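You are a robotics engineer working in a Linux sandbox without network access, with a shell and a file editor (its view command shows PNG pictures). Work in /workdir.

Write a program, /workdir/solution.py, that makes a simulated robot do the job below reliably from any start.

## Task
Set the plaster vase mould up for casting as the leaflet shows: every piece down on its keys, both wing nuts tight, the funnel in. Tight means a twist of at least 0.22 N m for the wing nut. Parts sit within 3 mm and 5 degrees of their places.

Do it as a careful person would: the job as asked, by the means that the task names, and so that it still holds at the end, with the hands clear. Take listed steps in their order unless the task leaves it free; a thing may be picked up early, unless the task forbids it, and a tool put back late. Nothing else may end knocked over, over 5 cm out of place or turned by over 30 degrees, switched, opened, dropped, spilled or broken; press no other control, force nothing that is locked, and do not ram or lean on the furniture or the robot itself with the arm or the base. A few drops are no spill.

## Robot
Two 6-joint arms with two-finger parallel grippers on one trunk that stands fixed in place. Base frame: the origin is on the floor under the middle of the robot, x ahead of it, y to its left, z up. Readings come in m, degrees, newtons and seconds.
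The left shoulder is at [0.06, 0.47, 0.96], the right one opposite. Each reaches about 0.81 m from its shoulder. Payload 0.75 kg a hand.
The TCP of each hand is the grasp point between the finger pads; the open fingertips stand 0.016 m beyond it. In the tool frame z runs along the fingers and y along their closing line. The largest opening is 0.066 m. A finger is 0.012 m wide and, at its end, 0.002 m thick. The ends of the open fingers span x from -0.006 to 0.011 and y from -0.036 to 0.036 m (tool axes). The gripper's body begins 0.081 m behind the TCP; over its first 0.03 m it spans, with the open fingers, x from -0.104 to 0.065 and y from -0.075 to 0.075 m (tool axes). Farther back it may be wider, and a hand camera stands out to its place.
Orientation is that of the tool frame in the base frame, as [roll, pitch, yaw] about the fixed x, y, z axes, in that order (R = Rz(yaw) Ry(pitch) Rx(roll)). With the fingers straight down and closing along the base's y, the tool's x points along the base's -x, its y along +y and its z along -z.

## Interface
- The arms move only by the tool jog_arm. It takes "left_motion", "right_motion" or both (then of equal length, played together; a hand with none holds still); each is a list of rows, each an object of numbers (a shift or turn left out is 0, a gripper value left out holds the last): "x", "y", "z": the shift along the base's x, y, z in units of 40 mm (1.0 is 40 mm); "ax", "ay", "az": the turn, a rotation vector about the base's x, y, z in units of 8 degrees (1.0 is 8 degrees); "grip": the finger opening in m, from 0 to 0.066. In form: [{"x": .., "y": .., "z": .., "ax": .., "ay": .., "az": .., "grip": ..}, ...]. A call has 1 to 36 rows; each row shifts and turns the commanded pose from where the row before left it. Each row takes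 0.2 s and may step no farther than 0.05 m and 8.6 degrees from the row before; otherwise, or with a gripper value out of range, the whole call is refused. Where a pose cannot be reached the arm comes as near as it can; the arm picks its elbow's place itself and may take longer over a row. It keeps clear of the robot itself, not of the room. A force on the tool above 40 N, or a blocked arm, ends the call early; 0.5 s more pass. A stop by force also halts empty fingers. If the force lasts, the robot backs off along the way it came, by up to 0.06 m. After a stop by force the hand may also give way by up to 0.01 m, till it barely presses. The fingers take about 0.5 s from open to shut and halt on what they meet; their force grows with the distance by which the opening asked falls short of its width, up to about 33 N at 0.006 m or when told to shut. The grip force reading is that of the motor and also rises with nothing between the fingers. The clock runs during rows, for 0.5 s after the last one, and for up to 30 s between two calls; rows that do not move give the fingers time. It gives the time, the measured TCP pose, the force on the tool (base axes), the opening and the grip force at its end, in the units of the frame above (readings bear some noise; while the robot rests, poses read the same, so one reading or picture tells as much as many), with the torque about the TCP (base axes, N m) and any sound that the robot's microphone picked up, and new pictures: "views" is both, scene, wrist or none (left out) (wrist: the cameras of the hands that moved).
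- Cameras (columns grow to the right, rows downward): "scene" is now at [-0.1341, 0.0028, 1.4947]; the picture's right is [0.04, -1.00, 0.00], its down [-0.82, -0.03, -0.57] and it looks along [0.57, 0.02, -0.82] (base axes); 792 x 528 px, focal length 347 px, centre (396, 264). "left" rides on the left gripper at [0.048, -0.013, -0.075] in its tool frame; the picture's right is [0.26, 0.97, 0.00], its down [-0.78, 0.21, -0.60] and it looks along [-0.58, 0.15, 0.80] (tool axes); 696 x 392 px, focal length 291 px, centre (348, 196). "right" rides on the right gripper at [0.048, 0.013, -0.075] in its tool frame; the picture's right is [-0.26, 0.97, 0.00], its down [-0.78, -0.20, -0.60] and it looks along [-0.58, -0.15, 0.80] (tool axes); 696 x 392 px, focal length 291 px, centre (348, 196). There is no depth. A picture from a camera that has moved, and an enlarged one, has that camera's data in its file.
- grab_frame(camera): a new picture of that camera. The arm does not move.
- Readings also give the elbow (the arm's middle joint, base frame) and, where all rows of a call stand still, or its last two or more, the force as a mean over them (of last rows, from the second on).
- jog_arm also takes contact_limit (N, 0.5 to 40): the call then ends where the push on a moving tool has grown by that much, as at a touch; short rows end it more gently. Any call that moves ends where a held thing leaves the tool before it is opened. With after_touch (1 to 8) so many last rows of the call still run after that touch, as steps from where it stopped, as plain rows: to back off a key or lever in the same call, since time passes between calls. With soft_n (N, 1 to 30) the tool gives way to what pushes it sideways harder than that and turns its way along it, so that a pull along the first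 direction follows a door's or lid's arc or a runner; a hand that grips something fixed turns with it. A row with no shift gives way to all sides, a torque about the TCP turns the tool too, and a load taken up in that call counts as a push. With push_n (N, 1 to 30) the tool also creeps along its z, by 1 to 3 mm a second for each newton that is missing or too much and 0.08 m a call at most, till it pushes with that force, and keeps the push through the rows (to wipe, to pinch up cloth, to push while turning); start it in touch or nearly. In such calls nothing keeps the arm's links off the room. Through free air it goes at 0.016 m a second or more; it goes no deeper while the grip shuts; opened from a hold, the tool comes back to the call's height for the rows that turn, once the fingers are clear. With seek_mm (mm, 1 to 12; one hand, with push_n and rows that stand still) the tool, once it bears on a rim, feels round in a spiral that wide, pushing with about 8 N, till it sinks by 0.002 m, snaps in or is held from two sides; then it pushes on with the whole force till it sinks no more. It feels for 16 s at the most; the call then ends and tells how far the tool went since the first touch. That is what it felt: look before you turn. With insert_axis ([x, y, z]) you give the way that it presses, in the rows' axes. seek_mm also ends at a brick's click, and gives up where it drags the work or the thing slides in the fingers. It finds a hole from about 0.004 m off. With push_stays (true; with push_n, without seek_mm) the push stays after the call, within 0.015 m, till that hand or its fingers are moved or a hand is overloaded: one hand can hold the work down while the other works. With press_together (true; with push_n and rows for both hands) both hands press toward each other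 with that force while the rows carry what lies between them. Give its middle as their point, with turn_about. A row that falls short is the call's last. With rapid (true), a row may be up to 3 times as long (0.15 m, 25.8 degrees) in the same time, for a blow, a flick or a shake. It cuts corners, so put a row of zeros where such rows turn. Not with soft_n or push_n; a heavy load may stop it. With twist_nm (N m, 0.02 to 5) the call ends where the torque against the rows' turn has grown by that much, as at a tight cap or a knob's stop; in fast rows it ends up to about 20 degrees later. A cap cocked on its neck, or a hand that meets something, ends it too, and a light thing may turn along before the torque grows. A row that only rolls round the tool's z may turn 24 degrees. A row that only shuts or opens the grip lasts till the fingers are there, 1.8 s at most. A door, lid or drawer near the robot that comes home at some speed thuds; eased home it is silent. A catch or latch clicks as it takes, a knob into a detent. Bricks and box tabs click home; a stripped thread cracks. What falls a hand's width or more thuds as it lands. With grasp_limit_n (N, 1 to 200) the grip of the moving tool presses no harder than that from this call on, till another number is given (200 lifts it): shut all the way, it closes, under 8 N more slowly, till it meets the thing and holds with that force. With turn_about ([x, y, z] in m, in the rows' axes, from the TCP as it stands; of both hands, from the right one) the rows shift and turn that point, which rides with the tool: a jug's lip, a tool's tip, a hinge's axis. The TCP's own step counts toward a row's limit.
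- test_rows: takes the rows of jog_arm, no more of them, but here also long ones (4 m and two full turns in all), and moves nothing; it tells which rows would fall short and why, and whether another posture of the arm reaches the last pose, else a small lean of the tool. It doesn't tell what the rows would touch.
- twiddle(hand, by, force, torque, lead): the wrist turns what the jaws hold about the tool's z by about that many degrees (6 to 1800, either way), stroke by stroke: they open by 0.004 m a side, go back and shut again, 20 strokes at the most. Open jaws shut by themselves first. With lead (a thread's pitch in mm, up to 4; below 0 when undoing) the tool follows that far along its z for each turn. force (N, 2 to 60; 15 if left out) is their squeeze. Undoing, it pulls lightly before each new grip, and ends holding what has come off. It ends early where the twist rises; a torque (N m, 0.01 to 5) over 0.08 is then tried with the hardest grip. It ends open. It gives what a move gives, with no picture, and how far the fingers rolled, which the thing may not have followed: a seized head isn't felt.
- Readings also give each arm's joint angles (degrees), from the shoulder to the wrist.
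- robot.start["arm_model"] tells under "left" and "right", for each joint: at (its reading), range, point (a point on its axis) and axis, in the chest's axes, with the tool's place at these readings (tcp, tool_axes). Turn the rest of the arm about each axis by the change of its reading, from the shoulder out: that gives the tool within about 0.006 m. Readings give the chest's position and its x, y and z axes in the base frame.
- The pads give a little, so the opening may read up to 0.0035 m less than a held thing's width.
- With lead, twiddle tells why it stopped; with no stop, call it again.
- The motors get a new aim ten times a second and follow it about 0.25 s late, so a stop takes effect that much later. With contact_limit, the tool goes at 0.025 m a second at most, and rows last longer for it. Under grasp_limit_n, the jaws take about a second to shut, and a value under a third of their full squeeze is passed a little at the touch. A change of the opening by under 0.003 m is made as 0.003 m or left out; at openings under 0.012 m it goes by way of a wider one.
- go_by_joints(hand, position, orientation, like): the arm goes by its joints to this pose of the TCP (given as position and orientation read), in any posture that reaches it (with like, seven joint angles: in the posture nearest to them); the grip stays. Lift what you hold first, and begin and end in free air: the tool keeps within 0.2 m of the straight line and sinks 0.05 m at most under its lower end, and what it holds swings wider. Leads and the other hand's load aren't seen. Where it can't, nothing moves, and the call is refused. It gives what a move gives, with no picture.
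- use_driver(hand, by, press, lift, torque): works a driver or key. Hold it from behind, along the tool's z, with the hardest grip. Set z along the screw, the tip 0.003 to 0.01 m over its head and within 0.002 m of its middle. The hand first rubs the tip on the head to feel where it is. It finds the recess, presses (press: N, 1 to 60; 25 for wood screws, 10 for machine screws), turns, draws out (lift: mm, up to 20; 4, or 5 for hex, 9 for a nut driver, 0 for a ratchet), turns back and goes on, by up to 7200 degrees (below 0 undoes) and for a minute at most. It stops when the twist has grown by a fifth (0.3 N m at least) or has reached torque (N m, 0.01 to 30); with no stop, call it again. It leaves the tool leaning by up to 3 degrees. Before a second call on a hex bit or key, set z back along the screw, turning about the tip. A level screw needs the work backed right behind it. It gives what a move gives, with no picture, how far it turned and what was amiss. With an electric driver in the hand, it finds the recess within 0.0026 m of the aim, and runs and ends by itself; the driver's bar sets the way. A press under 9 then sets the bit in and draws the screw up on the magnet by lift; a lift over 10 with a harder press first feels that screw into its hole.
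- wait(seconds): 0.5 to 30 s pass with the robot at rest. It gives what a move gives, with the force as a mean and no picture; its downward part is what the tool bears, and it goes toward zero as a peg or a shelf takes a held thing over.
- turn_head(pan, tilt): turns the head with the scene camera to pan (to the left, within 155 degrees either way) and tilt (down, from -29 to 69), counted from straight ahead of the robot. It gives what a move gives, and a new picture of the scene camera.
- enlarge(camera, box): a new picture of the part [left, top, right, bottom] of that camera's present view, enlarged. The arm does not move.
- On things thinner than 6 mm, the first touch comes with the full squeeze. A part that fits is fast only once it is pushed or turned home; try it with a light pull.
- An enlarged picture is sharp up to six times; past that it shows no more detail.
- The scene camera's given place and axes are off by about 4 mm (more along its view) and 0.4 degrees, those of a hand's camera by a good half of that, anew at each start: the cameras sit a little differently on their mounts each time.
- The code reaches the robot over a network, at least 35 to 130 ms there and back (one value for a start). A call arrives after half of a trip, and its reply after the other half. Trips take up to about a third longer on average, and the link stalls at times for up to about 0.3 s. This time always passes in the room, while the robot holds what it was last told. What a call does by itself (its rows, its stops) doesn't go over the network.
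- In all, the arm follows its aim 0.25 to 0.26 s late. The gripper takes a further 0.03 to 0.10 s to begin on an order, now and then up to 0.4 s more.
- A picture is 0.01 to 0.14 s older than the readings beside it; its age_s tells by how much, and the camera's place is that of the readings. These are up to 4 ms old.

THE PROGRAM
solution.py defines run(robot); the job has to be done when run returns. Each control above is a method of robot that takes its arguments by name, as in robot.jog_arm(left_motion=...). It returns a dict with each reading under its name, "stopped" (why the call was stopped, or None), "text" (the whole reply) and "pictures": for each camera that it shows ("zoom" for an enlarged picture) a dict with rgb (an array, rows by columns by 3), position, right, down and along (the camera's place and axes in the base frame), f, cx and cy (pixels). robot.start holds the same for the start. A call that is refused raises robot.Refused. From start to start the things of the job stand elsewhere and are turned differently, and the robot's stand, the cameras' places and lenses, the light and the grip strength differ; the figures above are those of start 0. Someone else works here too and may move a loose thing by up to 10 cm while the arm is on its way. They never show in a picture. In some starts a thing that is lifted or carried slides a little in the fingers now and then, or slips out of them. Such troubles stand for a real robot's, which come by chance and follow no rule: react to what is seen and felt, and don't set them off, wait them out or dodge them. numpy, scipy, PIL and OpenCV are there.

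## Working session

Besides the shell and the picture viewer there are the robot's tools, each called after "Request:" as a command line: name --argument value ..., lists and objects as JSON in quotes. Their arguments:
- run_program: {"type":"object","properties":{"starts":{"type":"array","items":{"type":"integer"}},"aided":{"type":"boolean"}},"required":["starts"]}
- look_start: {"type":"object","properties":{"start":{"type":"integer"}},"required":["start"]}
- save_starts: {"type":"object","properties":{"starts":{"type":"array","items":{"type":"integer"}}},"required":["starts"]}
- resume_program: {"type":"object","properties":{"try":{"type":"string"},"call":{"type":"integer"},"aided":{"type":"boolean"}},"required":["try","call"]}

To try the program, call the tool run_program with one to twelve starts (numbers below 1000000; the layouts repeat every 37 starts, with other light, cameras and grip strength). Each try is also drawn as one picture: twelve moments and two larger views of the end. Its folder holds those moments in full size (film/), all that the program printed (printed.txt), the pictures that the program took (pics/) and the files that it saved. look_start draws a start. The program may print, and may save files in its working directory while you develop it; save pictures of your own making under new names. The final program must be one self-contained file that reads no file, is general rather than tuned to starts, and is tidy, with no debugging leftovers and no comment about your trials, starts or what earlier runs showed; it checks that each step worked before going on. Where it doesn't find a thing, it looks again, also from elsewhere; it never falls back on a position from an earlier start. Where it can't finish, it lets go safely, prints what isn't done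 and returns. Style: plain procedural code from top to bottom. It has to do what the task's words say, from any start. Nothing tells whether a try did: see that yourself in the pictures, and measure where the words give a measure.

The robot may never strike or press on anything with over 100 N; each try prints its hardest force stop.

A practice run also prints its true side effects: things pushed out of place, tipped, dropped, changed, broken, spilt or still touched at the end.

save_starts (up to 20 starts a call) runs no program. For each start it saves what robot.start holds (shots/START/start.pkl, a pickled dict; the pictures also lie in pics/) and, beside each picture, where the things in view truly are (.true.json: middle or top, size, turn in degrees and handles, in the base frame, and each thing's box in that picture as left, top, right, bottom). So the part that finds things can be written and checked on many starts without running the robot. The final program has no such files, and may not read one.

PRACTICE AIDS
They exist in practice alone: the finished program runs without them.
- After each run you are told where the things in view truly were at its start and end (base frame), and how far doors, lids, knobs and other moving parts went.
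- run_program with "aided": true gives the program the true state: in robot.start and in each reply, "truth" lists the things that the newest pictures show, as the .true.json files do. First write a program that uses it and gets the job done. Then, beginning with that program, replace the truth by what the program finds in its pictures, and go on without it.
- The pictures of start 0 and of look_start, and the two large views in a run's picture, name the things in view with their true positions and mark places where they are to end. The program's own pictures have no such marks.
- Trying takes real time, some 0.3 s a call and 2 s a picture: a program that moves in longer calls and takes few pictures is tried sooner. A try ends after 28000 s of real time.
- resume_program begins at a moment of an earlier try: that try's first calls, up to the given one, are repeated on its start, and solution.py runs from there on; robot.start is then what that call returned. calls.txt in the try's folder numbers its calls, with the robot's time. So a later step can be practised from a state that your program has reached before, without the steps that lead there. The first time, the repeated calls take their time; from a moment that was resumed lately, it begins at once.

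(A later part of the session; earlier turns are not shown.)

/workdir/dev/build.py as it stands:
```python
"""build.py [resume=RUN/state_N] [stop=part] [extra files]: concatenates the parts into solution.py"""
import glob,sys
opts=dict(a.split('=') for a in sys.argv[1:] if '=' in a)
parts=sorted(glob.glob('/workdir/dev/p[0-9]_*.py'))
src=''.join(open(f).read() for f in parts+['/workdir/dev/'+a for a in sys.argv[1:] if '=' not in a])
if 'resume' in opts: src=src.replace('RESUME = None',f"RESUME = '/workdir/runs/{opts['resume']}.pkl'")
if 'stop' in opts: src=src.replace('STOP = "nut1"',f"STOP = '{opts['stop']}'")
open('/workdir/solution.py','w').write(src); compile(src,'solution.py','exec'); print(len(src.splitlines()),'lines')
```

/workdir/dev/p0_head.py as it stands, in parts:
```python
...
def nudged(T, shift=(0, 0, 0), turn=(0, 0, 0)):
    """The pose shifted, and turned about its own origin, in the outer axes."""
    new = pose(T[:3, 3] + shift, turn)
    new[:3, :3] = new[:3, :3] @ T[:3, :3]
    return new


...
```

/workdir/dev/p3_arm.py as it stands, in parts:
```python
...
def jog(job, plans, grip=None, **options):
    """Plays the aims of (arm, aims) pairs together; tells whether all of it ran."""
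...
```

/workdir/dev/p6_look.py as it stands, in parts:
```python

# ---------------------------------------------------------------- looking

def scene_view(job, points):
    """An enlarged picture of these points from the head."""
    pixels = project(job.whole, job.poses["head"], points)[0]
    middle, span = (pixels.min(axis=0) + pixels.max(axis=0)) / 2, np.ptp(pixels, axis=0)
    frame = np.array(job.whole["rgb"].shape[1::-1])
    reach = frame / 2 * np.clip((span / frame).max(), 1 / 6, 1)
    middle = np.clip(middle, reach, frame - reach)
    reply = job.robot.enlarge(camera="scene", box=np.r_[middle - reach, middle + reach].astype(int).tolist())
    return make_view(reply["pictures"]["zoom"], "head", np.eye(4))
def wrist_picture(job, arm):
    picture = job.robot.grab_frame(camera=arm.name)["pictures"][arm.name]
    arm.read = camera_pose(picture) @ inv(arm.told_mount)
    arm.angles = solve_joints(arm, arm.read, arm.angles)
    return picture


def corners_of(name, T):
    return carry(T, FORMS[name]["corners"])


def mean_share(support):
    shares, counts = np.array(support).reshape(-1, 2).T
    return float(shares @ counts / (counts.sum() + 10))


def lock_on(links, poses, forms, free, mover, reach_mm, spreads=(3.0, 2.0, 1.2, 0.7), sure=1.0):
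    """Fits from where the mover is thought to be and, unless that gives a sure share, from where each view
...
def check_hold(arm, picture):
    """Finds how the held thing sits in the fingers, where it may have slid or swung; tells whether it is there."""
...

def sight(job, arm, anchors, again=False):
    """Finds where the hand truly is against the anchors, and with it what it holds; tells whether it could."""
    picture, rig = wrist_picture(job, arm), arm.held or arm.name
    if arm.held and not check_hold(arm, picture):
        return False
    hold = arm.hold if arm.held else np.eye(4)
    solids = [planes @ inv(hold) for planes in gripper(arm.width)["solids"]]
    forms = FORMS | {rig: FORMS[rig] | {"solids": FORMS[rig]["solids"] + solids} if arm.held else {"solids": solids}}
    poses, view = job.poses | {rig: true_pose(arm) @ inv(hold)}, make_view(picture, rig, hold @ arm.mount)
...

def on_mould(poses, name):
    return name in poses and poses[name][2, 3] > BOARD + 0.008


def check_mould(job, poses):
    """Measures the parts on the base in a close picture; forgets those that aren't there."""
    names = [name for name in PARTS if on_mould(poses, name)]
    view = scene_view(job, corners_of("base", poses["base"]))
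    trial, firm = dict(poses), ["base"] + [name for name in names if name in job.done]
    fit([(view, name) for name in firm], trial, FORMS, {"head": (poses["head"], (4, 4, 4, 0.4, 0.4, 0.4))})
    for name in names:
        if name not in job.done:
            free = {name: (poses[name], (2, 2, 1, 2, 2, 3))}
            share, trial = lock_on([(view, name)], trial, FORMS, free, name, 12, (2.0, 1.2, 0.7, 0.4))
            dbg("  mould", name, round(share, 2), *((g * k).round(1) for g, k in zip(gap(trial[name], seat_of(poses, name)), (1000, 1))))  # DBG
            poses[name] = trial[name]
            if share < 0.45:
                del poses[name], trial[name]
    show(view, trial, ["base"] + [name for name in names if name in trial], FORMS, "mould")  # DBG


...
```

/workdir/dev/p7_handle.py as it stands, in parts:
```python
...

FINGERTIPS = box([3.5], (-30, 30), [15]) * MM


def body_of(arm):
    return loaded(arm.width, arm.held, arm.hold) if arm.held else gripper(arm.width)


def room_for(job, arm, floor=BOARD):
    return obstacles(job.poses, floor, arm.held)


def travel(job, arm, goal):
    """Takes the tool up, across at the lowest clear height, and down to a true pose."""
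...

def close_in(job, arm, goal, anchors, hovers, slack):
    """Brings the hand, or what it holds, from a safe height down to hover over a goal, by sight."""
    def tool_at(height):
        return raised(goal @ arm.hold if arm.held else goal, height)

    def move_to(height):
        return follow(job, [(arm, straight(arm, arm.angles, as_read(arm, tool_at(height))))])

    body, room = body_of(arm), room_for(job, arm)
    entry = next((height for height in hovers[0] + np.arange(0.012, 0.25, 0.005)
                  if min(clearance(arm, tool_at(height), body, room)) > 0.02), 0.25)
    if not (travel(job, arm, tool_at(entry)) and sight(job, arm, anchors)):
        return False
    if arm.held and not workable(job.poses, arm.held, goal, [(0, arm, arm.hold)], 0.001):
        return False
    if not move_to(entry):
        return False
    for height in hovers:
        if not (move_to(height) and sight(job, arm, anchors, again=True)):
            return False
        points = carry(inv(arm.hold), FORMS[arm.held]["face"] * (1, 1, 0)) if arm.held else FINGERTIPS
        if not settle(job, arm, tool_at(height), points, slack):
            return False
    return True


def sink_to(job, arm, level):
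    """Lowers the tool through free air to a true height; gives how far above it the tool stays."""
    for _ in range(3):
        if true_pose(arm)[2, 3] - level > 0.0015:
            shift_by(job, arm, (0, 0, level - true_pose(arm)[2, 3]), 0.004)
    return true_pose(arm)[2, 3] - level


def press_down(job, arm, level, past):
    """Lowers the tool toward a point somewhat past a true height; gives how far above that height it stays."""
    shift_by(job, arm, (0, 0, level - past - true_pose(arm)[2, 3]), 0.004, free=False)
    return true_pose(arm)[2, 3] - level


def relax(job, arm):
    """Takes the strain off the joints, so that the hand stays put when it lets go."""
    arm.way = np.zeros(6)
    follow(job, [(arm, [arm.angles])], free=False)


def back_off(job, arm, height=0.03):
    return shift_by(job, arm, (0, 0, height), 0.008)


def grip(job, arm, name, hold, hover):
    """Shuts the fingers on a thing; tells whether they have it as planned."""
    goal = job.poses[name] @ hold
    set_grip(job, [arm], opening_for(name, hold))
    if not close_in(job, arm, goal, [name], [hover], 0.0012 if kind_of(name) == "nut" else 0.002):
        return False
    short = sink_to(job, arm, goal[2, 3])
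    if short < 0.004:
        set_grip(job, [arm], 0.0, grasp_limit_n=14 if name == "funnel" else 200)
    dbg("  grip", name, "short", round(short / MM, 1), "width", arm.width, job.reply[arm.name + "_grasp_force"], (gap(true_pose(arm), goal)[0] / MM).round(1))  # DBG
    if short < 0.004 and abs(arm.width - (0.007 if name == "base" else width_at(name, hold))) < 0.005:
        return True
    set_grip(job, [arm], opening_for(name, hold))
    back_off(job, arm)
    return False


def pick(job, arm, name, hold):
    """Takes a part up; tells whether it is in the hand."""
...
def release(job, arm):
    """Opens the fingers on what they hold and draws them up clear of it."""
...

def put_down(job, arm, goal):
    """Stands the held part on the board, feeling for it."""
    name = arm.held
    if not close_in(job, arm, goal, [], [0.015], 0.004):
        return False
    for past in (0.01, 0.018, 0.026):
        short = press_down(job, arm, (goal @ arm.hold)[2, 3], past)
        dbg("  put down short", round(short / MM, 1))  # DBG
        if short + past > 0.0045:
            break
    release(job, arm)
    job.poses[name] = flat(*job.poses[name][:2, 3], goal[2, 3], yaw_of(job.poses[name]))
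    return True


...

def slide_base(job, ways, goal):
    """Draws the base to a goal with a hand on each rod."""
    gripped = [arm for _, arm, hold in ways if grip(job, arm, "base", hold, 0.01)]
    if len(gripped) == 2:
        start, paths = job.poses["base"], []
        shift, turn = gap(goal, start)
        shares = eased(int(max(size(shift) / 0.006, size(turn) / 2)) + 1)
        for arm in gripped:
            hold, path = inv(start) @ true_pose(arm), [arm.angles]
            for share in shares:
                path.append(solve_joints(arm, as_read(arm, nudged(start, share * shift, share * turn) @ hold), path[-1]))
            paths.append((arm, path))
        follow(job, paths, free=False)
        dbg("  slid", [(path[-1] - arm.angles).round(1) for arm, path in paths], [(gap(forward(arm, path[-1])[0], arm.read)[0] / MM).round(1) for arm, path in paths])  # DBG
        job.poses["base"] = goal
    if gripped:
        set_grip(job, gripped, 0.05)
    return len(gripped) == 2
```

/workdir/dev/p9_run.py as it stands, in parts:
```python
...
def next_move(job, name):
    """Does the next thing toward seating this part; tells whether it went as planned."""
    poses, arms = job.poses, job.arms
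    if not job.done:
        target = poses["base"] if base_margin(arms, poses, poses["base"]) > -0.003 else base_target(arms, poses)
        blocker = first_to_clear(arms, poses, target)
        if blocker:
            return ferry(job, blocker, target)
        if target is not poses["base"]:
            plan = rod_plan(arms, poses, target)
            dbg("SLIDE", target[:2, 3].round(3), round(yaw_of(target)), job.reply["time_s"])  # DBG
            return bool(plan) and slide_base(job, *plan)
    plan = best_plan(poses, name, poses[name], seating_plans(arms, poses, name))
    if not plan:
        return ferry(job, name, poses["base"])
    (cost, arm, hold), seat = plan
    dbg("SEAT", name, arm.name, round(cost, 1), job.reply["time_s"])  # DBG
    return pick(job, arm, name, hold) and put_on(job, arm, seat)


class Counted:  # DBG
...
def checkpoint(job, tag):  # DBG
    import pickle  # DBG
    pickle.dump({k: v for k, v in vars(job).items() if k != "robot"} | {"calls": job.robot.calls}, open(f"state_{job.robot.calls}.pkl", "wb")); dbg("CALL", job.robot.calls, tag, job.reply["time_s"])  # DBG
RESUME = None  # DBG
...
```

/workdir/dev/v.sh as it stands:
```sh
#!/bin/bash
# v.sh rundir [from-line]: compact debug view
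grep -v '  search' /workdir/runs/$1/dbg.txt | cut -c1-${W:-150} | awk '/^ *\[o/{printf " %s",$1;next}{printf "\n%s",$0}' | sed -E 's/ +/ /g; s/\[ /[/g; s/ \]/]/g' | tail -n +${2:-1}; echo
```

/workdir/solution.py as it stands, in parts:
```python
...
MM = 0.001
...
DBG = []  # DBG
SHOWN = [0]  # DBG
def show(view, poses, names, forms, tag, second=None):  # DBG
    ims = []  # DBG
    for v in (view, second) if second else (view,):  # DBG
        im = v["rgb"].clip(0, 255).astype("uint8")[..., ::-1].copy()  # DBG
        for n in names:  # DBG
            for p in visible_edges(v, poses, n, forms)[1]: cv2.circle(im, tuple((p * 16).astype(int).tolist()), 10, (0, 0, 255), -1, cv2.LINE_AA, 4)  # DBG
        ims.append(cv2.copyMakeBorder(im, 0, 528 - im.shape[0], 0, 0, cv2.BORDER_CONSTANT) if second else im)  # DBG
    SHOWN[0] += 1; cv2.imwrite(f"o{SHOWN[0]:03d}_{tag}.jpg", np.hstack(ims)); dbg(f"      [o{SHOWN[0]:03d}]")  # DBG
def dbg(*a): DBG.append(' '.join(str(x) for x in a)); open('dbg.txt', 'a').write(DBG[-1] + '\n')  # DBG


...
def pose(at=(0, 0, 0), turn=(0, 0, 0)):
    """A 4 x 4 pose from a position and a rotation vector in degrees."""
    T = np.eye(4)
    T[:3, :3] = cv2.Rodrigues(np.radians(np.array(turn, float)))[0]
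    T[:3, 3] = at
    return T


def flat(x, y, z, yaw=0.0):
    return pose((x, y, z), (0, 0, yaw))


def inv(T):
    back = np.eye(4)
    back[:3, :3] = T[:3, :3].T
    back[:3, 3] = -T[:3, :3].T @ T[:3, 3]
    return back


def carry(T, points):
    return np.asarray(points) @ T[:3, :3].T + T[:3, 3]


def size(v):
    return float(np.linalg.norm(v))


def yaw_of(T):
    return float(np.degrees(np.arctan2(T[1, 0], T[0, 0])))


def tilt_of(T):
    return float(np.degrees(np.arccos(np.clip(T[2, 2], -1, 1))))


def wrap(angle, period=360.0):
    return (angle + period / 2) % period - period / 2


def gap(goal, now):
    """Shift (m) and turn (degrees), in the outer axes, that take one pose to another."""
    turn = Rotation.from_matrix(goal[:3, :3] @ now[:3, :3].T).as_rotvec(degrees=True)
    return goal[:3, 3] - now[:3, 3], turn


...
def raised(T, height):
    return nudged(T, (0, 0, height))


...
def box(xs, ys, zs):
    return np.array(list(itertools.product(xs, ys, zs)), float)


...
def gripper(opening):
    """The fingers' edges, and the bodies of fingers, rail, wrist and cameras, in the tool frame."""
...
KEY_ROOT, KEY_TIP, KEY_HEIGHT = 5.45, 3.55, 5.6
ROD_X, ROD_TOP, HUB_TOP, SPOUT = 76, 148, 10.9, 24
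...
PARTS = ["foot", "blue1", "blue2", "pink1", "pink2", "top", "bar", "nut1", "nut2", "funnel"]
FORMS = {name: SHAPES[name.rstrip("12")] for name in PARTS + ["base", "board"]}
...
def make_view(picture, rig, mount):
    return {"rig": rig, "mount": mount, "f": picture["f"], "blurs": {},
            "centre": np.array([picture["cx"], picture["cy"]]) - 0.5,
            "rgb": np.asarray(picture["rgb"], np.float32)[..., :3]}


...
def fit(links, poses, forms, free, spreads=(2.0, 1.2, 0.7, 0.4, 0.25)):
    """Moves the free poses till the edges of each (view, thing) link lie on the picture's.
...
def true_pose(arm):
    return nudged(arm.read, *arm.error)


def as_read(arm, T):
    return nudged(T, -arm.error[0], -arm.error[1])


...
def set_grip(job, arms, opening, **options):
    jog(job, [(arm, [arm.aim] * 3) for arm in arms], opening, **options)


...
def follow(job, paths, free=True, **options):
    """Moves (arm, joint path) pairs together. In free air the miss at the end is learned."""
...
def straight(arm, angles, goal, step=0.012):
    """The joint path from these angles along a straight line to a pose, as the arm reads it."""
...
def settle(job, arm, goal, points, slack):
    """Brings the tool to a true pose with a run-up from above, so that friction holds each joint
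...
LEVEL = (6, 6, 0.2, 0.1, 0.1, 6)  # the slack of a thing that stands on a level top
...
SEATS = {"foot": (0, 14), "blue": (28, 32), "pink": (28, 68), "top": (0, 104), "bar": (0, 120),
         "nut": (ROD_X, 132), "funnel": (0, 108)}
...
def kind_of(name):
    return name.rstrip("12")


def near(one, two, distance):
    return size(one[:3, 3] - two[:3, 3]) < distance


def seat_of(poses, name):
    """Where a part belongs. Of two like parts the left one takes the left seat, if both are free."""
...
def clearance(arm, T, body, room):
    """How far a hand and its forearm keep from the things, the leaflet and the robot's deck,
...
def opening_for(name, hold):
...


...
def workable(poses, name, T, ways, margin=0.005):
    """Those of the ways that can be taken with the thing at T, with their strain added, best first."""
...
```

```bash
cd /workdir/dev; cp -r /workdir/dev /workdir/dev_bak1; python3 - <<'EOF'
import re
s=open('p6_look.py').read()
a=s.index('def sight(job'); b=s.index('def on_mould')
new='''def neighbours(job, T):
    return [name for name in FORMS if name in job.poses and (name == "board" or near(job.poses[name], T, 0.25))]


def take_error(arm, tool, share):
    """Keeps how far the tool truly is from where it reads, if the pictures leave no doubt."""
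    error = gap(tool, arm.read)
    dbg("   sight", round(share, 2), (error[0] / MM).round(1), error[1].round(1))  # DBG
    sound = share > 0.5 and size(error[0]) < 0.035 and size(error[1]) < 14
    if sound:
        arm.error = error
    return sound


def sight_thing(job, arm, name, again):
    """Finds where the empty hand truly is, and the thing that it is to grip; tells whether it could."""
    keep_sight(job, "thing", arm, name, again)  # DBG
    view = make_view(wrist_picture(job, arm), "hand", arm.mount)
    poses, forms = job.poses | {"hand": true_pose(arm)}, FORMS | {"hand": gripper(arm.width)}
    names = [name] + [other for other in neighbours(job, poses["hand"]) if other != name]
    links, free = [(view, other) for other in names], {"hand": (poses["hand"], HAND_SLACK)}
    _, poses = lock_on(links, poses, forms, free, "hand", 25, *SEARCHES[again])
    own = {name: (poses[name], PERCHED if on_mould(poses, name) else LEVEL)}
    _, poses = lock_on(links[:1], poses, forms, own, name, 15, (2.0, 1.2, 0.7), 0.85)
    support = fit(links, poses, forms, free | {other: (poses[other], KNOWN) for other in names} | own, FINE)
    dbg("   thing", *((g * k).round(1) for g, k in zip(gap(poses[name], job.poses[name]), (1000, 1))), ' '.join(f"{n}:{s:.2f}/{c}" for (v, n), (s, c) in zip(links, support) if c))  # DBG
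    show(view, poses, names, forms, "sight")  # DBG
    if not take_error(arm, poses["hand"], mean_share(support[:1])):
        return False
    job.poses[name] = poses[name]
    return True


def sight_load(job, arm, anchors, again):
    """Finds where the hand and its load truly are, against the anchors if there are any; tells whether it could."""
    keep_sight(job, "load", arm, anchors, again)  # DBG
    picture, name = wrist_picture(job, arm), arm.held
    if not check_hold(arm, picture):
        return False
    fingers = [planes @ inv(arm.hold) for planes in gripper(arm.width)["solids"]]
    forms = FORMS | {name: FORMS[name] | {"solids": FORMS[name]["solids"] + fingers}}
    poses = job.poses | {name: true_pose(arm) @ inv(arm.hold)}
    view = make_view(picture, name, arm.hold @ arm.mount)
    head = scene_view(job, np.vstack([corners_of(other, poses[other]) for other in anchors[:1] + [name]]))
    others = [other for other in neighbours(job, poses[name]) if other not in anchors + [name]]
    main = [(head, name)] + list(itertools.product((view, head), anchors))
    links = main + [(view, other) for other in others]
    free = {name: (poses[name], HAND_SLACK)}
    if anchors:
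        free["head"] = poses["head"], (1.5, 1.5, 1.5, 0.1, 0.1, 0.1)
    _, poses = lock_on(links, poses, forms, free, name, 25, *SEARCHES[again])
    support = fit(links, poses, forms, free | {other: (poses[other], KNOWN) for other in others}, FINE)
    dbg("   load", ' '.join(f"{'H' if v is head else ''}{n}:{s:.2f}/{c}" for (v, n), (s, c) in zip(links, support) if c and (v is view or n == name)))  # DBG
    show(view, poses, anchors + others + [name], forms, "sight", head)  # DBG
    return take_error(arm, poses[name] @ arm.hold, mean_share(support[:len(main)] if anchors else support))


def is_seated(poses, name):
    if name not in poses:
        return False
    off = inv(seat_of(poses, name)) @ poses[name]
    yaw = wrap(yaw_of(off), 1 if kind_of(name) == "nut" else FORMS[name]["period"])
    return size(off[:2, 3]) < 0.003 and -0.004 < off[2, 3] < 0.0025 and tilt_of(off) < 3 and abs(yaw) < 3


'''
s=s[:a]+new+s[b:]
s=s.replace('''# ---------------------------------------------------------------- looking
''','''# ---------------------------------------------------------------- looking

HAND_SLACK, PERCHED, KNOWN = (8, 8, 5, 5, 5, 5), (2, 2, 1, 2, 2, 3), (2, 2, 0.3, 0.2, 0.2, 1)
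SEARCHES = {False: ((4.0, 2.8, 2.0, 1.2, 0.7), 0.88), True: ((2.0, 1.2, 0.7), 0.75)}  # a first look, a later one
FINE = (1.5, 1.0, 0.6, 0.4, 0.25)
def keep_sight(job, kind, arm, *args):  # DBG
    import pickle  # DBG
    if hasattr(job.robot, "calls"): pickle.dump((kind, job.poses, arm, args), open(f"s{SHOWN[0] + 1:03d}_{job.robot.calls}.pkl", "wb"))  # DBG

''')
s=s.replace("free = {name: (poses[name], (2, 2, 1, 2, 2, 3))}","free = {name: (poses[name], PERCHED)}")
open('p6_look.py','w').write(s)

s=open('p7_handle.py').read()
a=s.index('def close_in'); b=s.index('def sink_to')
s=s[:a]+'''def glide(job, arm, goal, step=0.012, **options):
    """Moves the tool along a straight line to a true pose."""
    return follow(job, [(arm, straight(arm, arm.angles, as_read(arm, goal), step))], **options)


def come_over(job, arm, goal, hover):
    """Brings the tool over a true pose, high enough to be clear of everything before it has seen where it is."""
    body, room = body_of(arm), room_for(job, arm)
    entry = next((height for height in hover + np.arange(0.012, 0.25, 0.005)
                  if min(clearance(arm, raised(goal, height), body, room)) > 0.02), 0.25)
    return travel(job, arm, raised(goal, entry))


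def level_with(arm, goal):
    """The goal, raised to the tool's height."""
    return raised(goal, max(0.0, true_pose(arm)[2, 3] - goal[2, 3]))


'''+s[b:]
a=s.index('def press_down'); b=s.index('def relax')
s=s[:a]+s[b:]
a=s.index('def grip('); b=s.index('    short = sink_to')
s=s[:a]+'''def grip(job, arm, name, hold, hover):
    """Shuts the fingers on a thing, by sight; tells whether they have it as planned."""
    set_grip(job, [arm], opening_for(name, hold))
    if not (come_over(job, arm, job.poses[name] @ hold, hover) and sight_thing(job, arm, name, False)
            and workable(job.poses, name, job.poses[name], [(0, arm, hold)], 0.001)):
        return False
    goal = job.poses[name] @ hold
    if not (glide(job, arm, level_with(arm, goal)) and glide(job, arm, raised(goal, hover))
            and sight_thing(job, arm, name, True)):
        return False
    goal = job.poses[name] @ hold
    if not settle(job, arm, raised(goal, hover), FINGERTIPS, 0.0012 if kind_of(name) == "nut" else 0.002):
        return False
'''+s[b:]
a=s.index('def put_down'); b=s.index('def slide_base')
s=s[:a]+'''def underside(arm):
    """Points of the held part's underside, in the tool frame."""
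    return carry(inv(arm.hold), FORMS[arm.held]["face"] * (1, 1, 0))


def put_down(job, arm, goal):
    """Stands the held part on the board, feeling for it."""
    name = arm.held
    if not come_over(job, arm, goal @ arm.hold, 0.015):
        return False
    sight_load(job, arm, [], False)
    if not (glide(job, arm, level_with(arm, goal @ arm.hold)) and glide(job, arm, raised(goal @ arm.hold, 0.015))):
        return False
    sight_load(job, arm, [], True)
    for past in (0.01, 0.018, 0.026):
        glide(job, arm, raised(goal @ arm.hold, -past), 0.004, free=False)
        dbg("  put down short", (gap(true_pose(arm), goal @ arm.hold)[0] / MM).round(1))  # DBG
        if gap(true_pose(arm), goal @ arm.hold)[0][2] + past > 0.0045:
            break
    release(job, arm)
    job.poses[name] = flat(*job.poses[name][:2, 3], goal[2, 3], yaw_of(job.poses[name]))
    return True


def mould_anchors(job):
    return ["base"] + [name for name in PARTS if name in job.done]


def hover_over(job, arm, goal, height):
    """Holds the load still at a height over its goal, true to it by sight."""
    return (glide(job, arm, raised(goal @ arm.hold, height)) and sight_load(job, arm, mould_anchors(job), True)
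            and settle(job, arm, raised(goal @ arm.hold, height), underside(arm), 0.0012))


def lower_to(job, arm, goal, height):
    """Lowers the load, with little force, till all of it is down at a height over its goal; tells whether it is."""
    for past in (0.003, 0.006):
        glide(job, arm, raised(goal @ arm.hold, height - past), 0.004, free=False)
        seen = sight_load(job, arm, mould_anchors(job), True)
        over = carry(true_pose(arm), underside(arm))[:, 2].max() - goal[2, 3] - height
        dbg("  lower", round(height / MM), "over", round(over / MM, 1), *((g * k).round(1) for g, k in zip(gap(true_pose(arm) @ inv(arm.hold), goal), (1000, 1))), job.reply[arm.name + "_ft_force"])  # DBG
        if seen and over < 0.002:
            return True
    return False


def put_on(job, arm, seat):
    """Lowers the held part on to its keys, or over the rods, or into its hole."""
    name = arm.held
    depth = ENTRY.get(kind_of(name), KEY_HEIGHT) * MM
    beside = kind_of(name) in ("blue", "pink") and kind_of(name) in map(kind_of, job.done)
    goal, hovers = seat @ pose((0.0012 * beside, 0, 0)), [FORMS[name]["dims"][2] + 0.006] * beside + [depth + 0.006]
    if not (come_over(job, arm, goal @ arm.hold, hovers[0]) and sight_load(job, arm, mould_anchors(job), False)):
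        return False
    for _ in range(5):
        if not (workable(job.poses, name, goal, [(0, arm, arm.hold)], 0.001)
                and glide(job, arm, level_with(arm, goal @ arm.hold))):
            return False
        if all(hover_over(job, arm, goal, height) for height in hovers) and \\
                all(lower_to(job, arm, goal, height) for height in STAGES.get(kind_of(name), [0.0])):
            return True
        back_off(job, arm, max(0.0, goal[2, 3] + hovers[0] - carry(true_pose(arm), underside(arm))[:, 2].min()))
        if not sight_load(job, arm, mould_anchors(job), True):
            return False
    return False


'''+s[b:]
s=s.replace('''FINGERTIPS = box([3.5], (-30, 30), [15]) * MM
''','''FINGERTIPS = box([3.5], (-30, 30), [15]) * MM
ENTRY = {"bar": ROD_TOP - SEATS["bar"][1], "nut": ROD_TOP - SEATS["nut"][1], "funnel": SPOUT}  # mm over the seat
STAGES = {"bar": [0.023, 0.0], "nut": [0.013], "funnel": [0.018, 0.0]}  # heights at which the way down is checked
''')
open('p7_handle.py','w').write(s)

s=open('p9_run.py').read()
s=s.replace('''    return pick(job, arm, name, hold) and put_on(job, arm, seat)
''','''    if not (pick(job, arm, name, hold) and put_on(job, arm, seat)):
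        return False
    if kind_of(name) == "nut":
        return screw_on(job, arm, name)
    release(job, arm)
    job.poses[name] = seat
    return True
''')
open('p9_run.py','w').write(s)
EOF
cat > p8_nut.py <<'EOF'


# ---------------------------------------------------------------- the wing nuts

def screw_on(job, arm, name):
    checkpoint(job, "on rod")  # DBG
    return False
EOF
python3 build.py resume=013_start10/state_329 stop=funnel; grep -n "press_down\|close_in\| sight(" /workdir/solution.py
```

```text
1505 lines
```

Request:
resume_program --try "013_start10" --call 329

```text
start 10: the program ran to its end; ended at 693 s after 89 calls; force stops 0; side effects: md nut1 is still touched; picture: runs/014_start10/film.png
truly, at the start (base frame, m): mould clamp base middle [0.471, 0.04, 0.834], turned -90.0 degrees; white mould foot middle [0.286, 0.264, 0.772], turned 78.0 degrees; blue mould half middle [0.429, 0.219, 0.781], turned -90.0 degrees; blue mould half middle [0.529, 0.32, 0.781], turned 0.0 degrees; pink mould half middle [0.529, 0.22, 0.781], turned 90.0 degrees; pink mould half middle [0.429, 0.319, 0.781], turned 0.0 degrees; yellow mould top middle [0.521, -0.258, 0.768], turned -103.0 degrees; wooden clamp bar middle [0.358, 0.055, 0.766], turned 89.0 degrees; green slip funnel middle [0.605, -0.228, 0.776], turned 18.0 degrees; wing nut middle [0.291, 0.054, 0.77], turned 160.0 degrees; wing nut middle [0.289, -0.138, 0.77], turned 110.0 degrees; mould ware board middle [0.431, 0.039, 0.763], turned -90.0 degrees; mould leaflet middle [0.715, 0.046, 0.883], turned -88.0 degrees
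truly, at the end (base frame, m): mould clamp base middle [0.4, 0.042, 0.834], turned -88.0 degrees; white mould foot middle [0.4, 0.042, 0.786], turned 93.0 degrees; blue mould half middle [0.401, 0.014, 0.813], turned -87.0 degrees; blue mould half middle [0.399, 0.07, 0.813], turned 93.0 degrees; pink mould half middle [0.401, 0.015, 0.849], turned -87.0 degrees; pink mould half middle [0.399, 0.071, 0.849], turned 92.0 degrees; yellow mould top middle [0.4, 0.043, 0.872], turned -88.0 degrees; wooden clamp bar middle [0.4, 0.043, 0.886], turned 92.0 degrees; green slip funnel middle [0.605, -0.228, 0.776], turned 18.0 degrees; wing nut middle [0.291, 0.054, 0.77], turned 160.0 degrees; wing nut middle [0.403, -0.034, 0.911], turned 62.0 degrees; mould ware board middle [0.431, 0.039, 0.763], turned -90.0 degrees; mould leaflet middle [0.715, 0.046, 0.883], turned -88.0 degrees
stopped at nut1 693.3
```

```bash
cd /workdir/dev; ./v.sh 014_start10; ls /workdir/runs/014_start10/*.pkl | tr '\n' ' '
```

```text
 [o001]
CALL 333 bar 577.9
SEAT bar right 1.1 577.9
 thing [-0. -0.3 0.] [0.1 -0. -0.1] bar:1.00/249 foot:0.95/160 blue2:0.82/88 pink1:0.24/92 nut2:0.93/253 base:0.94/301 board:0.99/426 [o002]
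 sight 0.96 [3.2 -7.4 1.2] [0.1 1.9 -1.1]
 thing [0. -0.2 0.] [0. -0. 0.] bar:1.00/244 foot:0.94/174 blue2:0.80/90 pink1:0.16/61 nut2:0.96/253 base:0.92/277 board:0.95/395 [o003]
 sight 0.96 [3.6 -7.7 0.8] [0.1 2. -1.1]
 settle 2.0 [1.9 0.2 2.6] [0.1 -0.4 -0.1]
 settle 1.6 [-0.5 1.3 1.] [-0. 0.1 0.3]
 grip bar short -0.3 width 0.0353 20.4 [0.5 -1.3 -0.5]
 hold 0.95 [-0.6 -0.2 0.1] [-0.2 -0.1 -0.2]
 load Hbar:0.98/325 base:1.00/42 top:0.79/29 board:1.00/217 [o004]
 sight 0.85 [6. -11.3 0.4] [-1. 1.9 -0.1]
 hold 0.95 [-0. 0. 0.1] [0. -0. -0.]
 load Hbar:1.00/328 base:0.97/38 top:1.00/25 board:1.00/214 [o005]
 sight 0.85 [5.7 -11.1 -0.1] [-1. 2. -0.2]
 settle 2.1 [1.1 -1. 1.6] [-0.1 -0.4 0.4]
 settle 0.8 [0.3 -0.7 -2.4] [-0.2 0.5 -0.1]
 hold 0.96 [0.1 0. -0.2] [-0.1 0.7 0.1]
 load Hbar:0.98/329 base:0.97/36 top:1.00/25 board:1.00/212 [o006]
 sight 0.84 [5.9 -11. 0.1] [-1. 1.9 -0.2]
 lower 23 over 5.2 [-0.3 2.8 27.9] [0.1 0. -0.1] [0.7, 2.4, 9.3]
 hold 0.96 [0.1 -0. -0.1] [0.1 1. 0.]
 load Hbar:1.00/331 base:0.94/34 top:1.00/24 board:1.00/211 [o007]
 sight 0.85 [5.7 -11.1 0.] [-1. 2. -0.3]
 lower 23 over 5.4 [0.2 3.4 27.9] [0.1 -0.5 -0.1] [4.6, 6.1, 4.0]
 hold 0.95 [-0. -0. 0.1] [0.1 -0.1 -0.]
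 load Hbar:1.00/332 base:0.91/34 top:1.00/27 board:1.00/212 [o008]
 sight 0.84 [6. -10.8 -0.] [-1. 2. -0.2]
 hold 0.96 [0. 0. -0.] [-0.1 0. 0.]
 load Hbar:0.99/334 base:0.91/35 top:1.00/26 board:1.00/212 [o009]
 sight 0.85 [5.8 -11. 0.2] [-1. 2. -0.2]
 settle 1.0 [-0.3 -0.8 1.] [-0.1 -0. 0.1]
 hold 0.95 [-0.1 0. 0.1] [-0.1 -0.2 0.]
 load Hbar:1.00/333 base:0.97/37 top:1.00/24 board:1.00/214 [o010]
 sight 0.84 [6. -10.8 0.1] [-0.9 2. -0.3]
 lower 23 over -0.0 [0.1 0.1 22.3] [0.4 0.1 -0.6] [6.0, 5.9, -0.2]
 hold 0.92 [-0.3 -0.1 0.4] [0.1 -0.1 -0.2]
 load Hbar:0.87/317 base:0.92/79 top:0.87/62 board:1.00/207 [o011]
 sight 0.81 [5.7 -11.3 -0.1] [-1.1 2.1 -0.5]
 lower 0 over 2.3 [-0.7 0.5 1.8] [0.3 0.1 -0.1] [1.1, 1.5, 0.8]
 hold 0.93 [0. 0. -0.1] [-0. 0.2 0.]
 load Hbar:0.91/277 base:0.98/41 top:1.00/61 board:1.00/205 [o012]
 sight 0.82 [6. -11.5 0.1] [-0.9 2.6 -0.3]
 lower 0 over 0.2 [0.6 0.7 -0.4] [0.3 0.5 0.1] [-0.3, -0.6, 5.6]
 mould bar 0.97 [0.8 0.9 -1.6] [0. 0.8 -0.3] [o013]
CALL 383 nut1 643.5
SEAT nut1 right 0.0 643.5
 thing [-1.8 1. 0.] [0. -0. -0.4] nut1:0.91/240 nut2:0.92/246 base:0.60/10 board:1.00/167 [o014]
 sight 0.87 [3.1 -10.2 2.7] [-1.7 1.6 -1.9]
 thing [1.7 -1.1 0.] [0. -0. 0.6] nut1:0.90/272 nut2:0.91/246 base:0.91/35 board:1.00/145 [o015]
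 sight 0.87 [5.2 -11.5 1.5] [-1.5 1.6 -1.6]
 settle 1.1 [0.7 0.6 2.8] [0. -0.3 0.3]
 grip nut1 short -0.3 width 0.0171 20.8 [-0.8 -1.4 -0.3]
 hold 0.91 [0.1 -0.3 -0.9] [-0.2 -0.9 0.8]
 load Hnut1:0.90/68 base:0.85/163 foot:0.77/66 blue2:0.76/34 pink1:0.44/25 top:0.59/51 bar:0.85/130 nut2:0.90/258 board:1.00/316 [o016]
 sight 0.74 [5.5 -11.2 0.9] [-1. 2.2 -0.6]
 hold 0.89 [0.1 0. 0.1] [-0.4 0.8 -0.1]
 load Hnut1:0.84/67 base:0.92/137 foot:0.84/56 blue2:0.44/36 pink1:0.28/25 top:0.63/46 bar:0.94/108 nut2:0.94/258 board:1.00/295 [o017]
 sight 0.74 [5.4 -11.7 0.9] [-0.8 2.3 -0.8]
 settle 1.6 [-1.6 -0.8 4.4] [0.4 -0.8 0.4]
 settle 2.3 [2.1 -0.8 -0.1] [-0.4 0.1 -0.1]
 settle 0.7 [0.6 0.2 2.] [0.2 -0.3 -0.]
 hold 0.87 [0.1 0. -0.3] [0.1 0.1 0.1]
 load Hnut1:0.89/65 base:0.92/135 foot:0.88/59 blue1:1.00/13 blue2:0.46/37 pink1:0.44/25 top:0.69/48 bar:0.85/107 nut2:0.95/258 board:1.00/295 [o018]
 sight 0.74 [5.5 -11.6 0.7] [-0.9 2.3 -0.9]
 lower 13 over 2.9 [0.1 2.3 15.7] [0.2 -0.2 -0.3] [3.8, 5.4, 1.7]
 hold 0.87 [0. -0. -0.] [0.2 0.1 0.]
 load Hnut1:0.95/64 base:0.83/136 foot:0.84/61 blue1:1.00/15 blue2:0.41/37 pink1:0.48/25 top:0.73/48 bar:0.85/110 nut2:0.96/257 board:1.00/296 [o019]
 sight 0.73 [5.6 -11.4 0.4] [-0.7 2.3 -0.8]
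 lower 13 over 3.0 [0.6 3.1 15.6] [0.7 -0.7 0.1] [3.8, 5.6, 3.5]
 hold 0.88 [0.2 -0.1 -0.2] [0.5 0.2 -0.]
 load Hnut1:0.82/65 base:0.88/143 foot:0.85/62 blue1:0.85/13 blue2:0.44/36 pink1:0.40/25 top:0.64/47 bar:0.97/119 nut2:0.94/258 board:1.00/303 [o020]
 sight 0.73 [5.7 -11.4 0.9] [-0.9 2.4 -1.]
 hold 0.9 [-0.2 0. 0.2] [-0.5 -0.2 -0.3]
 load Hnut1:0.82/65 base:0.86/190 foot:0.84/58 blue1:1.00/6 blue2:0.56/36 pink1:0.56/25 top:0.64/47 bar:0.92/108 nut2:0.96/258 board:1.00/298 [o021]
 sight 0.74 [5.5 -11.5 1.1] [-0.9 2.3 -0.9]
 settle 0.6 [-0.2 -0.4 2.9] [-0.5 -0.4 -0.2]
 hold 0.9 [0. -0.1 0.1] [0.2 0.3 0.]
 load Hnut1:0.83/65 base:0.87/193 foot:0.93/55 blue1:1.00/7 blue2:0.38/37 pink1:0.20/25 top:0.51/49 bar:0.81/99 nut2:0.97/257 board:1.00/287 [o022]
 sight 0.73 [5.3 -11.7 0.9] [-0.8 2.3 -1.]
 lower 13 over -4.2 [0.7 -0.5 8.7] [-0.5 0.3 -0.3] [0.5, -0.5, 2.0]
CALL 418 on rod 693.3
/workdir/runs/014_start10/s002_336.pkl /workdir/runs/014_start10/s003_339.pkl /workdir/runs/014_start10/s004_345.pkl /workdir/runs/014_start10/s005_349.pkl /workdir/runs/014_start10/s006_353.pkl /workdir/runs/014_start10/s007_356.pkl /workdir/runs/014_start10/s008_359.pkl /workdir/runs/014_start10/s009_363.pkl /workdir/runs/014_start10/s010_366.pkl /workdir/runs/014_start10/s011_369.pkl /workdir/runs/014_start10/s012_372.pkl /workdir/runs/014_start10/s014_386.pkl /workdir/runs/014_start10/s015_389.pkl /workdir/runs/014_start10/s016_394.pkl /workdir/runs/014_start10/s017_398.pkl /workdir/runs/014_start10/s018_403.pkl /workdir/runs/014_start10/s019_406.pkl /workdir/runs/014_start10/s020_409.pkl /workdir/runs/014_start10/s021_413.pkl /workdir/runs/014_start10/s022_416.pkl /workdir/runs/014_start10/state_333.pkl /workdir/runs/014_start10/state_383.pkl /workdir/runs/014_start10/state_418.pkl 
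```

```bash
cd /workdir/dev; cat > x_nut.py <<'EOF'


def roll(job, arm, degrees, step=20.0, **options):
    count = int(abs(degrees) / step) + 1
    axis = arm.aim[:3, 2]
    return jog(job, [(arm, [nudged(arm.aim, turn=axis * degrees * k / count) for k in range(1, count + 1)])], **options)


def report(job, arm, tag):
    r = job.robot.grab_frame(camera=arm.name)
    nuts = [(t["centre"], t["yaw"]) for t in r.get("truth", []) if t["name"] == "wing nut" and t["centre"][2] > 0.85] if isinstance(r.get("truth"), list) else r.get("truth")
    dbg(tag, job.reply["time_s"], "q6", round(arm.angles[5], 1), "w", arm.width, "tcp", true_pose(arm)[:3, 3].round(4), "F", job.reply[arm.name + "_ft_force"], "M", job.reply[arm.name + "_moment"], nuts, job.reply.get("sound"))


def run(robot):
    import pickle
    robot = Counted(robot)
    job = SimpleNamespace(robot=robot, **pickle.load(open(RESUME, "rb"))); robot.calls = job.calls
    arm = job.arms[1]
    goal = seat_of(job.poses, "nut1"); goal[:3, :3] = flat(0, 0, 0, yaw_of(true_pose(arm) @ inv(arm.hold)))[:3, :3]
    report(job, arm, "start")
    dbg(job.reply["text"])
    lower_to(job, arm, goal, 0.005)
    report(job, arm, "lowered")
    for k in range(3):
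        roll(job, arm, 60, twist_nm=0.3); report(job, arm, "turned")
    dbg(job.reply["text"])
    for k in range(4):
        set_grip(job, [arm], 0.055); report(job, arm, "open")
        roll(job, arm, -180); report(job, arm, "back")
        set_grip(job, [arm], 0.0); report(job, arm, "shut")
        roll(job, arm, 180, twist_nm=0.3); report(job, arm, "turned")
    checkpoint(job, "x")
EOF
python3 build.py resume=014_start10/state_418 x_nut.py
```

```text
1538 lines
```

Request:
resume_program --try "014_start10" --call 418 --aided true

```text
start 10: the program ran to its end; ended at 735 s after 46 calls; force stops 0; side effects: none; picture: runs/015_start10/film.png
truly, at the start (base frame, m): mould clamp base middle [0.471, 0.04, 0.834], turned -90.0 degrees; white mould foot middle [0.286, 0.264, 0.772], turned 78.0 degrees; blue mould half middle [0.429, 0.219, 0.781], turned -90.0 degrees; blue mould half middle [0.529, 0.32, 0.781], turned 0.0 degrees; pink mould half middle [0.529, 0.22, 0.781], turned 90.0 degrees; pink mould half middle [0.429, 0.319, 0.781], turned 0.0 degrees; yellow mould top middle [0.521, -0.258, 0.768], turned -103.0 degrees; wooden clamp bar middle [0.358, 0.055, 0.766], turned 89.0 degrees; green slip funnel middle [0.605, -0.228, 0.776], turned 18.0 degrees; wing nut middle [0.291, 0.054, 0.77], turned 160.0 degrees; wing nut middle [0.289, -0.138, 0.77], turned 110.0 degrees; mould ware board middle [0.431, 0.039, 0.763], turned -90.0 degrees; mould leaflet middle [0.715, 0.046, 0.883], turned -88.0 degrees
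truly, at the end (base frame, m): mould clamp base middle [0.391, 0.038, 0.834], turned -94.0 degrees; white mould foot middle [0.391, 0.038, 0.786], turned 87.0 degrees; blue mould half middle [0.39, 0.01, 0.813], turned -93.0 degrees; blue mould half middle [0.393, 0.066, 0.813], turned 86.0 degrees; pink mould half middle [0.391, 0.01, 0.849], turned -94.0 degrees; pink mould half middle [0.393, 0.066, 0.849], turned 86.0 degrees; yellow mould top middle [0.392, 0.038, 0.872], turned -93.0 degrees; wooden clamp bar middle [0.39, 0.039, 0.886], turned 86.0 degrees; green slip funnel middle [0.605, -0.228, 0.776], turned 18.0 degrees; wing nut middle [0.291, 0.054, 0.77], turned 160.0 degrees; wing nut middle [0.386, -0.038, 0.908], turned 118.0 degrees; mould ware board middle [0.431, 0.039, 0.763], turned -90.0 degrees; mould leaflet middle [0.715, 0.046, 0.883], turned -88.0 degrees
```

```bash
cd /workdir/dev
W=230 ./v.sh 015_start10 | cut -c1-230
```

```text
start 693.3 q6 -10.2 w 0.0171 tcp [0.4067 -0.036 0.9177] F [0.5, -0.5, 2.0] M [-0.09, 0.06, -0.01] [([0.403, -0.034, 0.911], 62.0)] None
time_s: 693.3
left_position: [0.2983, 0.4497, 0.9967]
left_orientation: [179.9, -0.6, 179.9]
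left_ft_force: [-0.2, -0.3, 0.5]
left_moment: [-0.02, -0.03, -0.02]
left_width: 0.0661
left_grasp_force: 0.1
left_joint angles: [4.9, -20.9, 0.0, 123.4, 0.0, 78.1, 4.8]
left_elbow: [0.009, 0.4739, 1.2611]
right_position: [0.4018, -0.0255, 0.9164]
right_orientation: [-178.2, 1.8, -116.6]
right_ft_force: [0.5, -0.5, 2.0]
right_moment: [-0.09, 0.06, -0.01]
right_width: 0.0171
right_grasp_force: 20.9
right_joint angles: [53.0, 44.9, 0.0, 47.9, -1.4, 85.1, -10.3]
right_elbow: [0.213, -0.2671, 1.1312]
right joints allow a turn about the tool's z of: [180.0, -160.0]
chest position: [-0.0001, -0.0002, 0.9599]
chest axes: [[1.0, 0.0, 0.0], [0.0, 1.0, 0.0], [0.0, 0.0, 1.0]]
head pan, tilt: [0.1, 52.0]
 hold 0.89 [-0.1 -0. 0.3] [0.1 -0.6 0.1]
 load Hnut1:0.92/66 base:0.85/197 foot:0.84/56 blue1:1.00/8 blue2:0.38/37 pink1:0.00/25 top:0.46/48 bar:0.81/99 nut2:0.92/257 board:1.00/284 [o001]
 sight 0.73 [5.3 -11.3 0.9] [-0.8 2.4 -1.]
 lower 5 over 2.1 [1.2 -0.4 6.9] [0.6 -0.4 -0.2] [3.3, 3.5, 4.4]
 hold 0.88 [0.1 -0. -0.1] [0.1 0.4 0.1]
 load Hnut1:0.82/67 base:0.88/195 foot:0.79/56 blue1:1.00/7 blue2:0.49/37 pink1:0.32/25 top:0.50/48 bar:0.82/97 nut2:0.94/257 board:1.00/285 [o002]
 sight 0.74 [5.1 -11.3 1.4] [-1.1 2.3 -1.1]
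 lower 5 over 2.5 [1. -0.6 7.4] [-0.1 -0.5 -0.5] [-5.0, -7.6, 8.0]
lowered 697.4 q6 -10.0 w 0.0171 tcp [0.4069 -0.0361 0.9165] F [-5.0, -7.6, 8.0] M [-0.07, 0.15, 0.01] [([0.403, -0.034, 0.909], 62.0)] None
turned 699.5 q6 49.2 w 0.0168 tcp [0.4104 -0.0377 0.9143] F [-3.8, -7.7, 8.7] M [-0.01, 0.02, 0.04] [([0.403, -0.034, 0.909], 18.0)] None
turned 700.9 q6 109.1 w 0.0165 tcp [0.41 -0.0407 0.9134] F [-8.1, -10.8, 8.2] M [0.02, 0.02, 0.09] [([0.404, -0.033, 0.909], -39.0)] None
turned 702.3 q6 169.1 w 0.0168 tcp [0.4079 -0.0386 0.9124] F [-6.1, -10.9, 6.1] M [-0.1, 0.05, 0.01] [([0.405, -0.033, 0.909], -84.0)] None
time_s: 702.3
left_position: [0.2983, 0.4497, 0.9967]
left_orientation: [179.9, -0.6, 179.9]
left_ft_force: [-0.5, 0.0, 0.5]
left_moment: [0.0, 0.02, 0.0]
left_width: 0.0661
left_grasp_force: 0.1
left_joint angles: [4.9, -20.9, 0.0, 123.4, 0.0, 78.1, 4.8]
left_elbow: [0.0091, 0.4741, 1.2611]
right_position: [0.4028, -0.0273, 0.911]
right_orientation: [178.1, -1.2, 63.8]
right_ft_force: [-6.1, -10.9, 6.1]
right_moment: [-0.1, 0.05, 0.01]
right_width: 0.0168
right_grasp_force: 20.6
right_joint angles: [52.8, 45.2, 0.0, 48.4, -1.6, 84.8, 169.1]
right_elbow: [0.2141, -0.2672, 1.129]
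right joints allow a turn about the tool's z of: [0.0, -340.0]
chest position: [-0.0003, -0.0004, 0.9599]
chest axes: [[1.0, 0.0, 0.0002], [0.0, 1.0, 0.0002], [-0.0002, -0.0002, 1.0]]
head pan, tilt: [0.1, 52.0]
open 703.7 q6 170.0 w 0.0549 tcp [0.4067 -0.0332 0.91] F [0.5, 0.3, 0.1] M [-0.09, 0.07, 0.01] [([0.405, -0.033, 0.909], -84.0)] None
back 706.3 q6 -9.8 w 0.0549 tcp [0.4062 -0.0327 0.9097] F [-0.4, -0.8, -0.4] M [0.0, 0.02, -0.03] [([0.405, -0.033, 0.909], -84.0)] None
shut 707.9 q6 -9.8 w 0.0168 tcp [0.4096 -0.0347 0.9096] F [0.0, -1.8, 2.0] M [0.14, 0.02, 0.01] [([0.405, -0.033, 0.909], -85.0)] None
turned 710.9 q6 169.1 w 0.0168 tcp [0.408 -0.0399 0.9089] F [-6.4, -11.0, 8.4] M [0.08, 0.16, 0.08] [([0.406, -0.033, 0.908], 96.0)] None
open 712.3 q6 170.0 w 0.0549 tcp [0.4052 -0.0318 0.9096] F [-1.7, -0.8, 1.3] M [-0.02, 0.08, 0.01] [([0.406, -0.033, 0.908], 96.0)] None
back 714.8 q6 -7.6 w 0.0543 tcp [0.4169 -0.0319 0.9182] F [11.0, 11.7, 9.9] M [0.03, 0.28, -0.33] [([0.362, -0.035, 0.917], 96.0)] None
shut 716.4 q6 -10.0 w 0.0 tcp [0.4184 -0.0388 0.9132] F [4.1, 0.3, 5.7] M [0.03, 0.03, 0.03] [([0.397, -0.036, 0.908], 94.0)] None
turned 719.0 q6 169.0 w 0.0 tcp [0.4178 -0.0427 0.9098] F [2.9, -2.9, 4.1] M [-0.09, 0.09, 0.05] [([0.397, -0.036, 0.908], 102.0)] None
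open 720.6 q6 169.3 w 0.0535 tcp [0.4369 -0.0571 0.9109] F [7.7, -3.5, 6.2] M [-0.08, 0.29, 0.11] [([0.392, -0.036, 0.908], 100.0)] None
back 723.3 q6 -9.6 w 0.0554 tcp [0.4065 -0.0314 0.9097] F [3.2, 4.2, 4.2] M [-0.07, 0.11, -0.03] [([0.39, -0.036, 0.908], 31.0)] None
shut 724.9 q6 -10.2 w 0.0031 tcp [0.4005 -0.0242 0.9097] F [2.9, 5.7, 2.1] M [-0.02, 0.1, 0.04] [([0.389, -0.037, 0.908], 65.0)] None
STOPPED stopped in row 6 (right hand): the torque grew by the amount asked; the commanded pose is now the measured one []
turned 727.0 q6 84.6 w 0.0003 tcp [0.4207 -0.0489 0.909] F [2.6, -0.4, 0.3] M [0.06, 0.0, 0.02] [([0.389, -0.037, 0.908], -1.0)] None
open 728.6 q6 84.7 w 0.0552 tcp [0.415 -0.045 0.9095] F [-3.3, -4.0, -0.7] M [0.09, -0.08, 0.01] [([0.386, -0.038, 0.908], -2.0)] None
back 731.3 q6 -94.7 w 0.0552 tcp [0.4152 -0.0442 0.9121] F [-3.3, -4.2, -1.5] M [0.08, -0.06, -0.01] [([0.386, -0.038, 0.908], 102.0)] None
shut 732.7 q6 -95.2 w 0.0 tcp [0.4156 -0.0454 0.9123] F [-4.3, -6.8, -0.5] M [0.05, -0.07, 0.02] [([0.386, -0.038, 0.908], 121.0)] None
turned 735.3 q6 84.3 w 0.0 tcp [0.4177 -0.0466 0.8999] F [6.6, 7.2, 0.1] M [-0.05, 0.09, 0.01] [([0.386, -0.038, 0.908], 118.0)] None
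CALL 464 x 735.3
```

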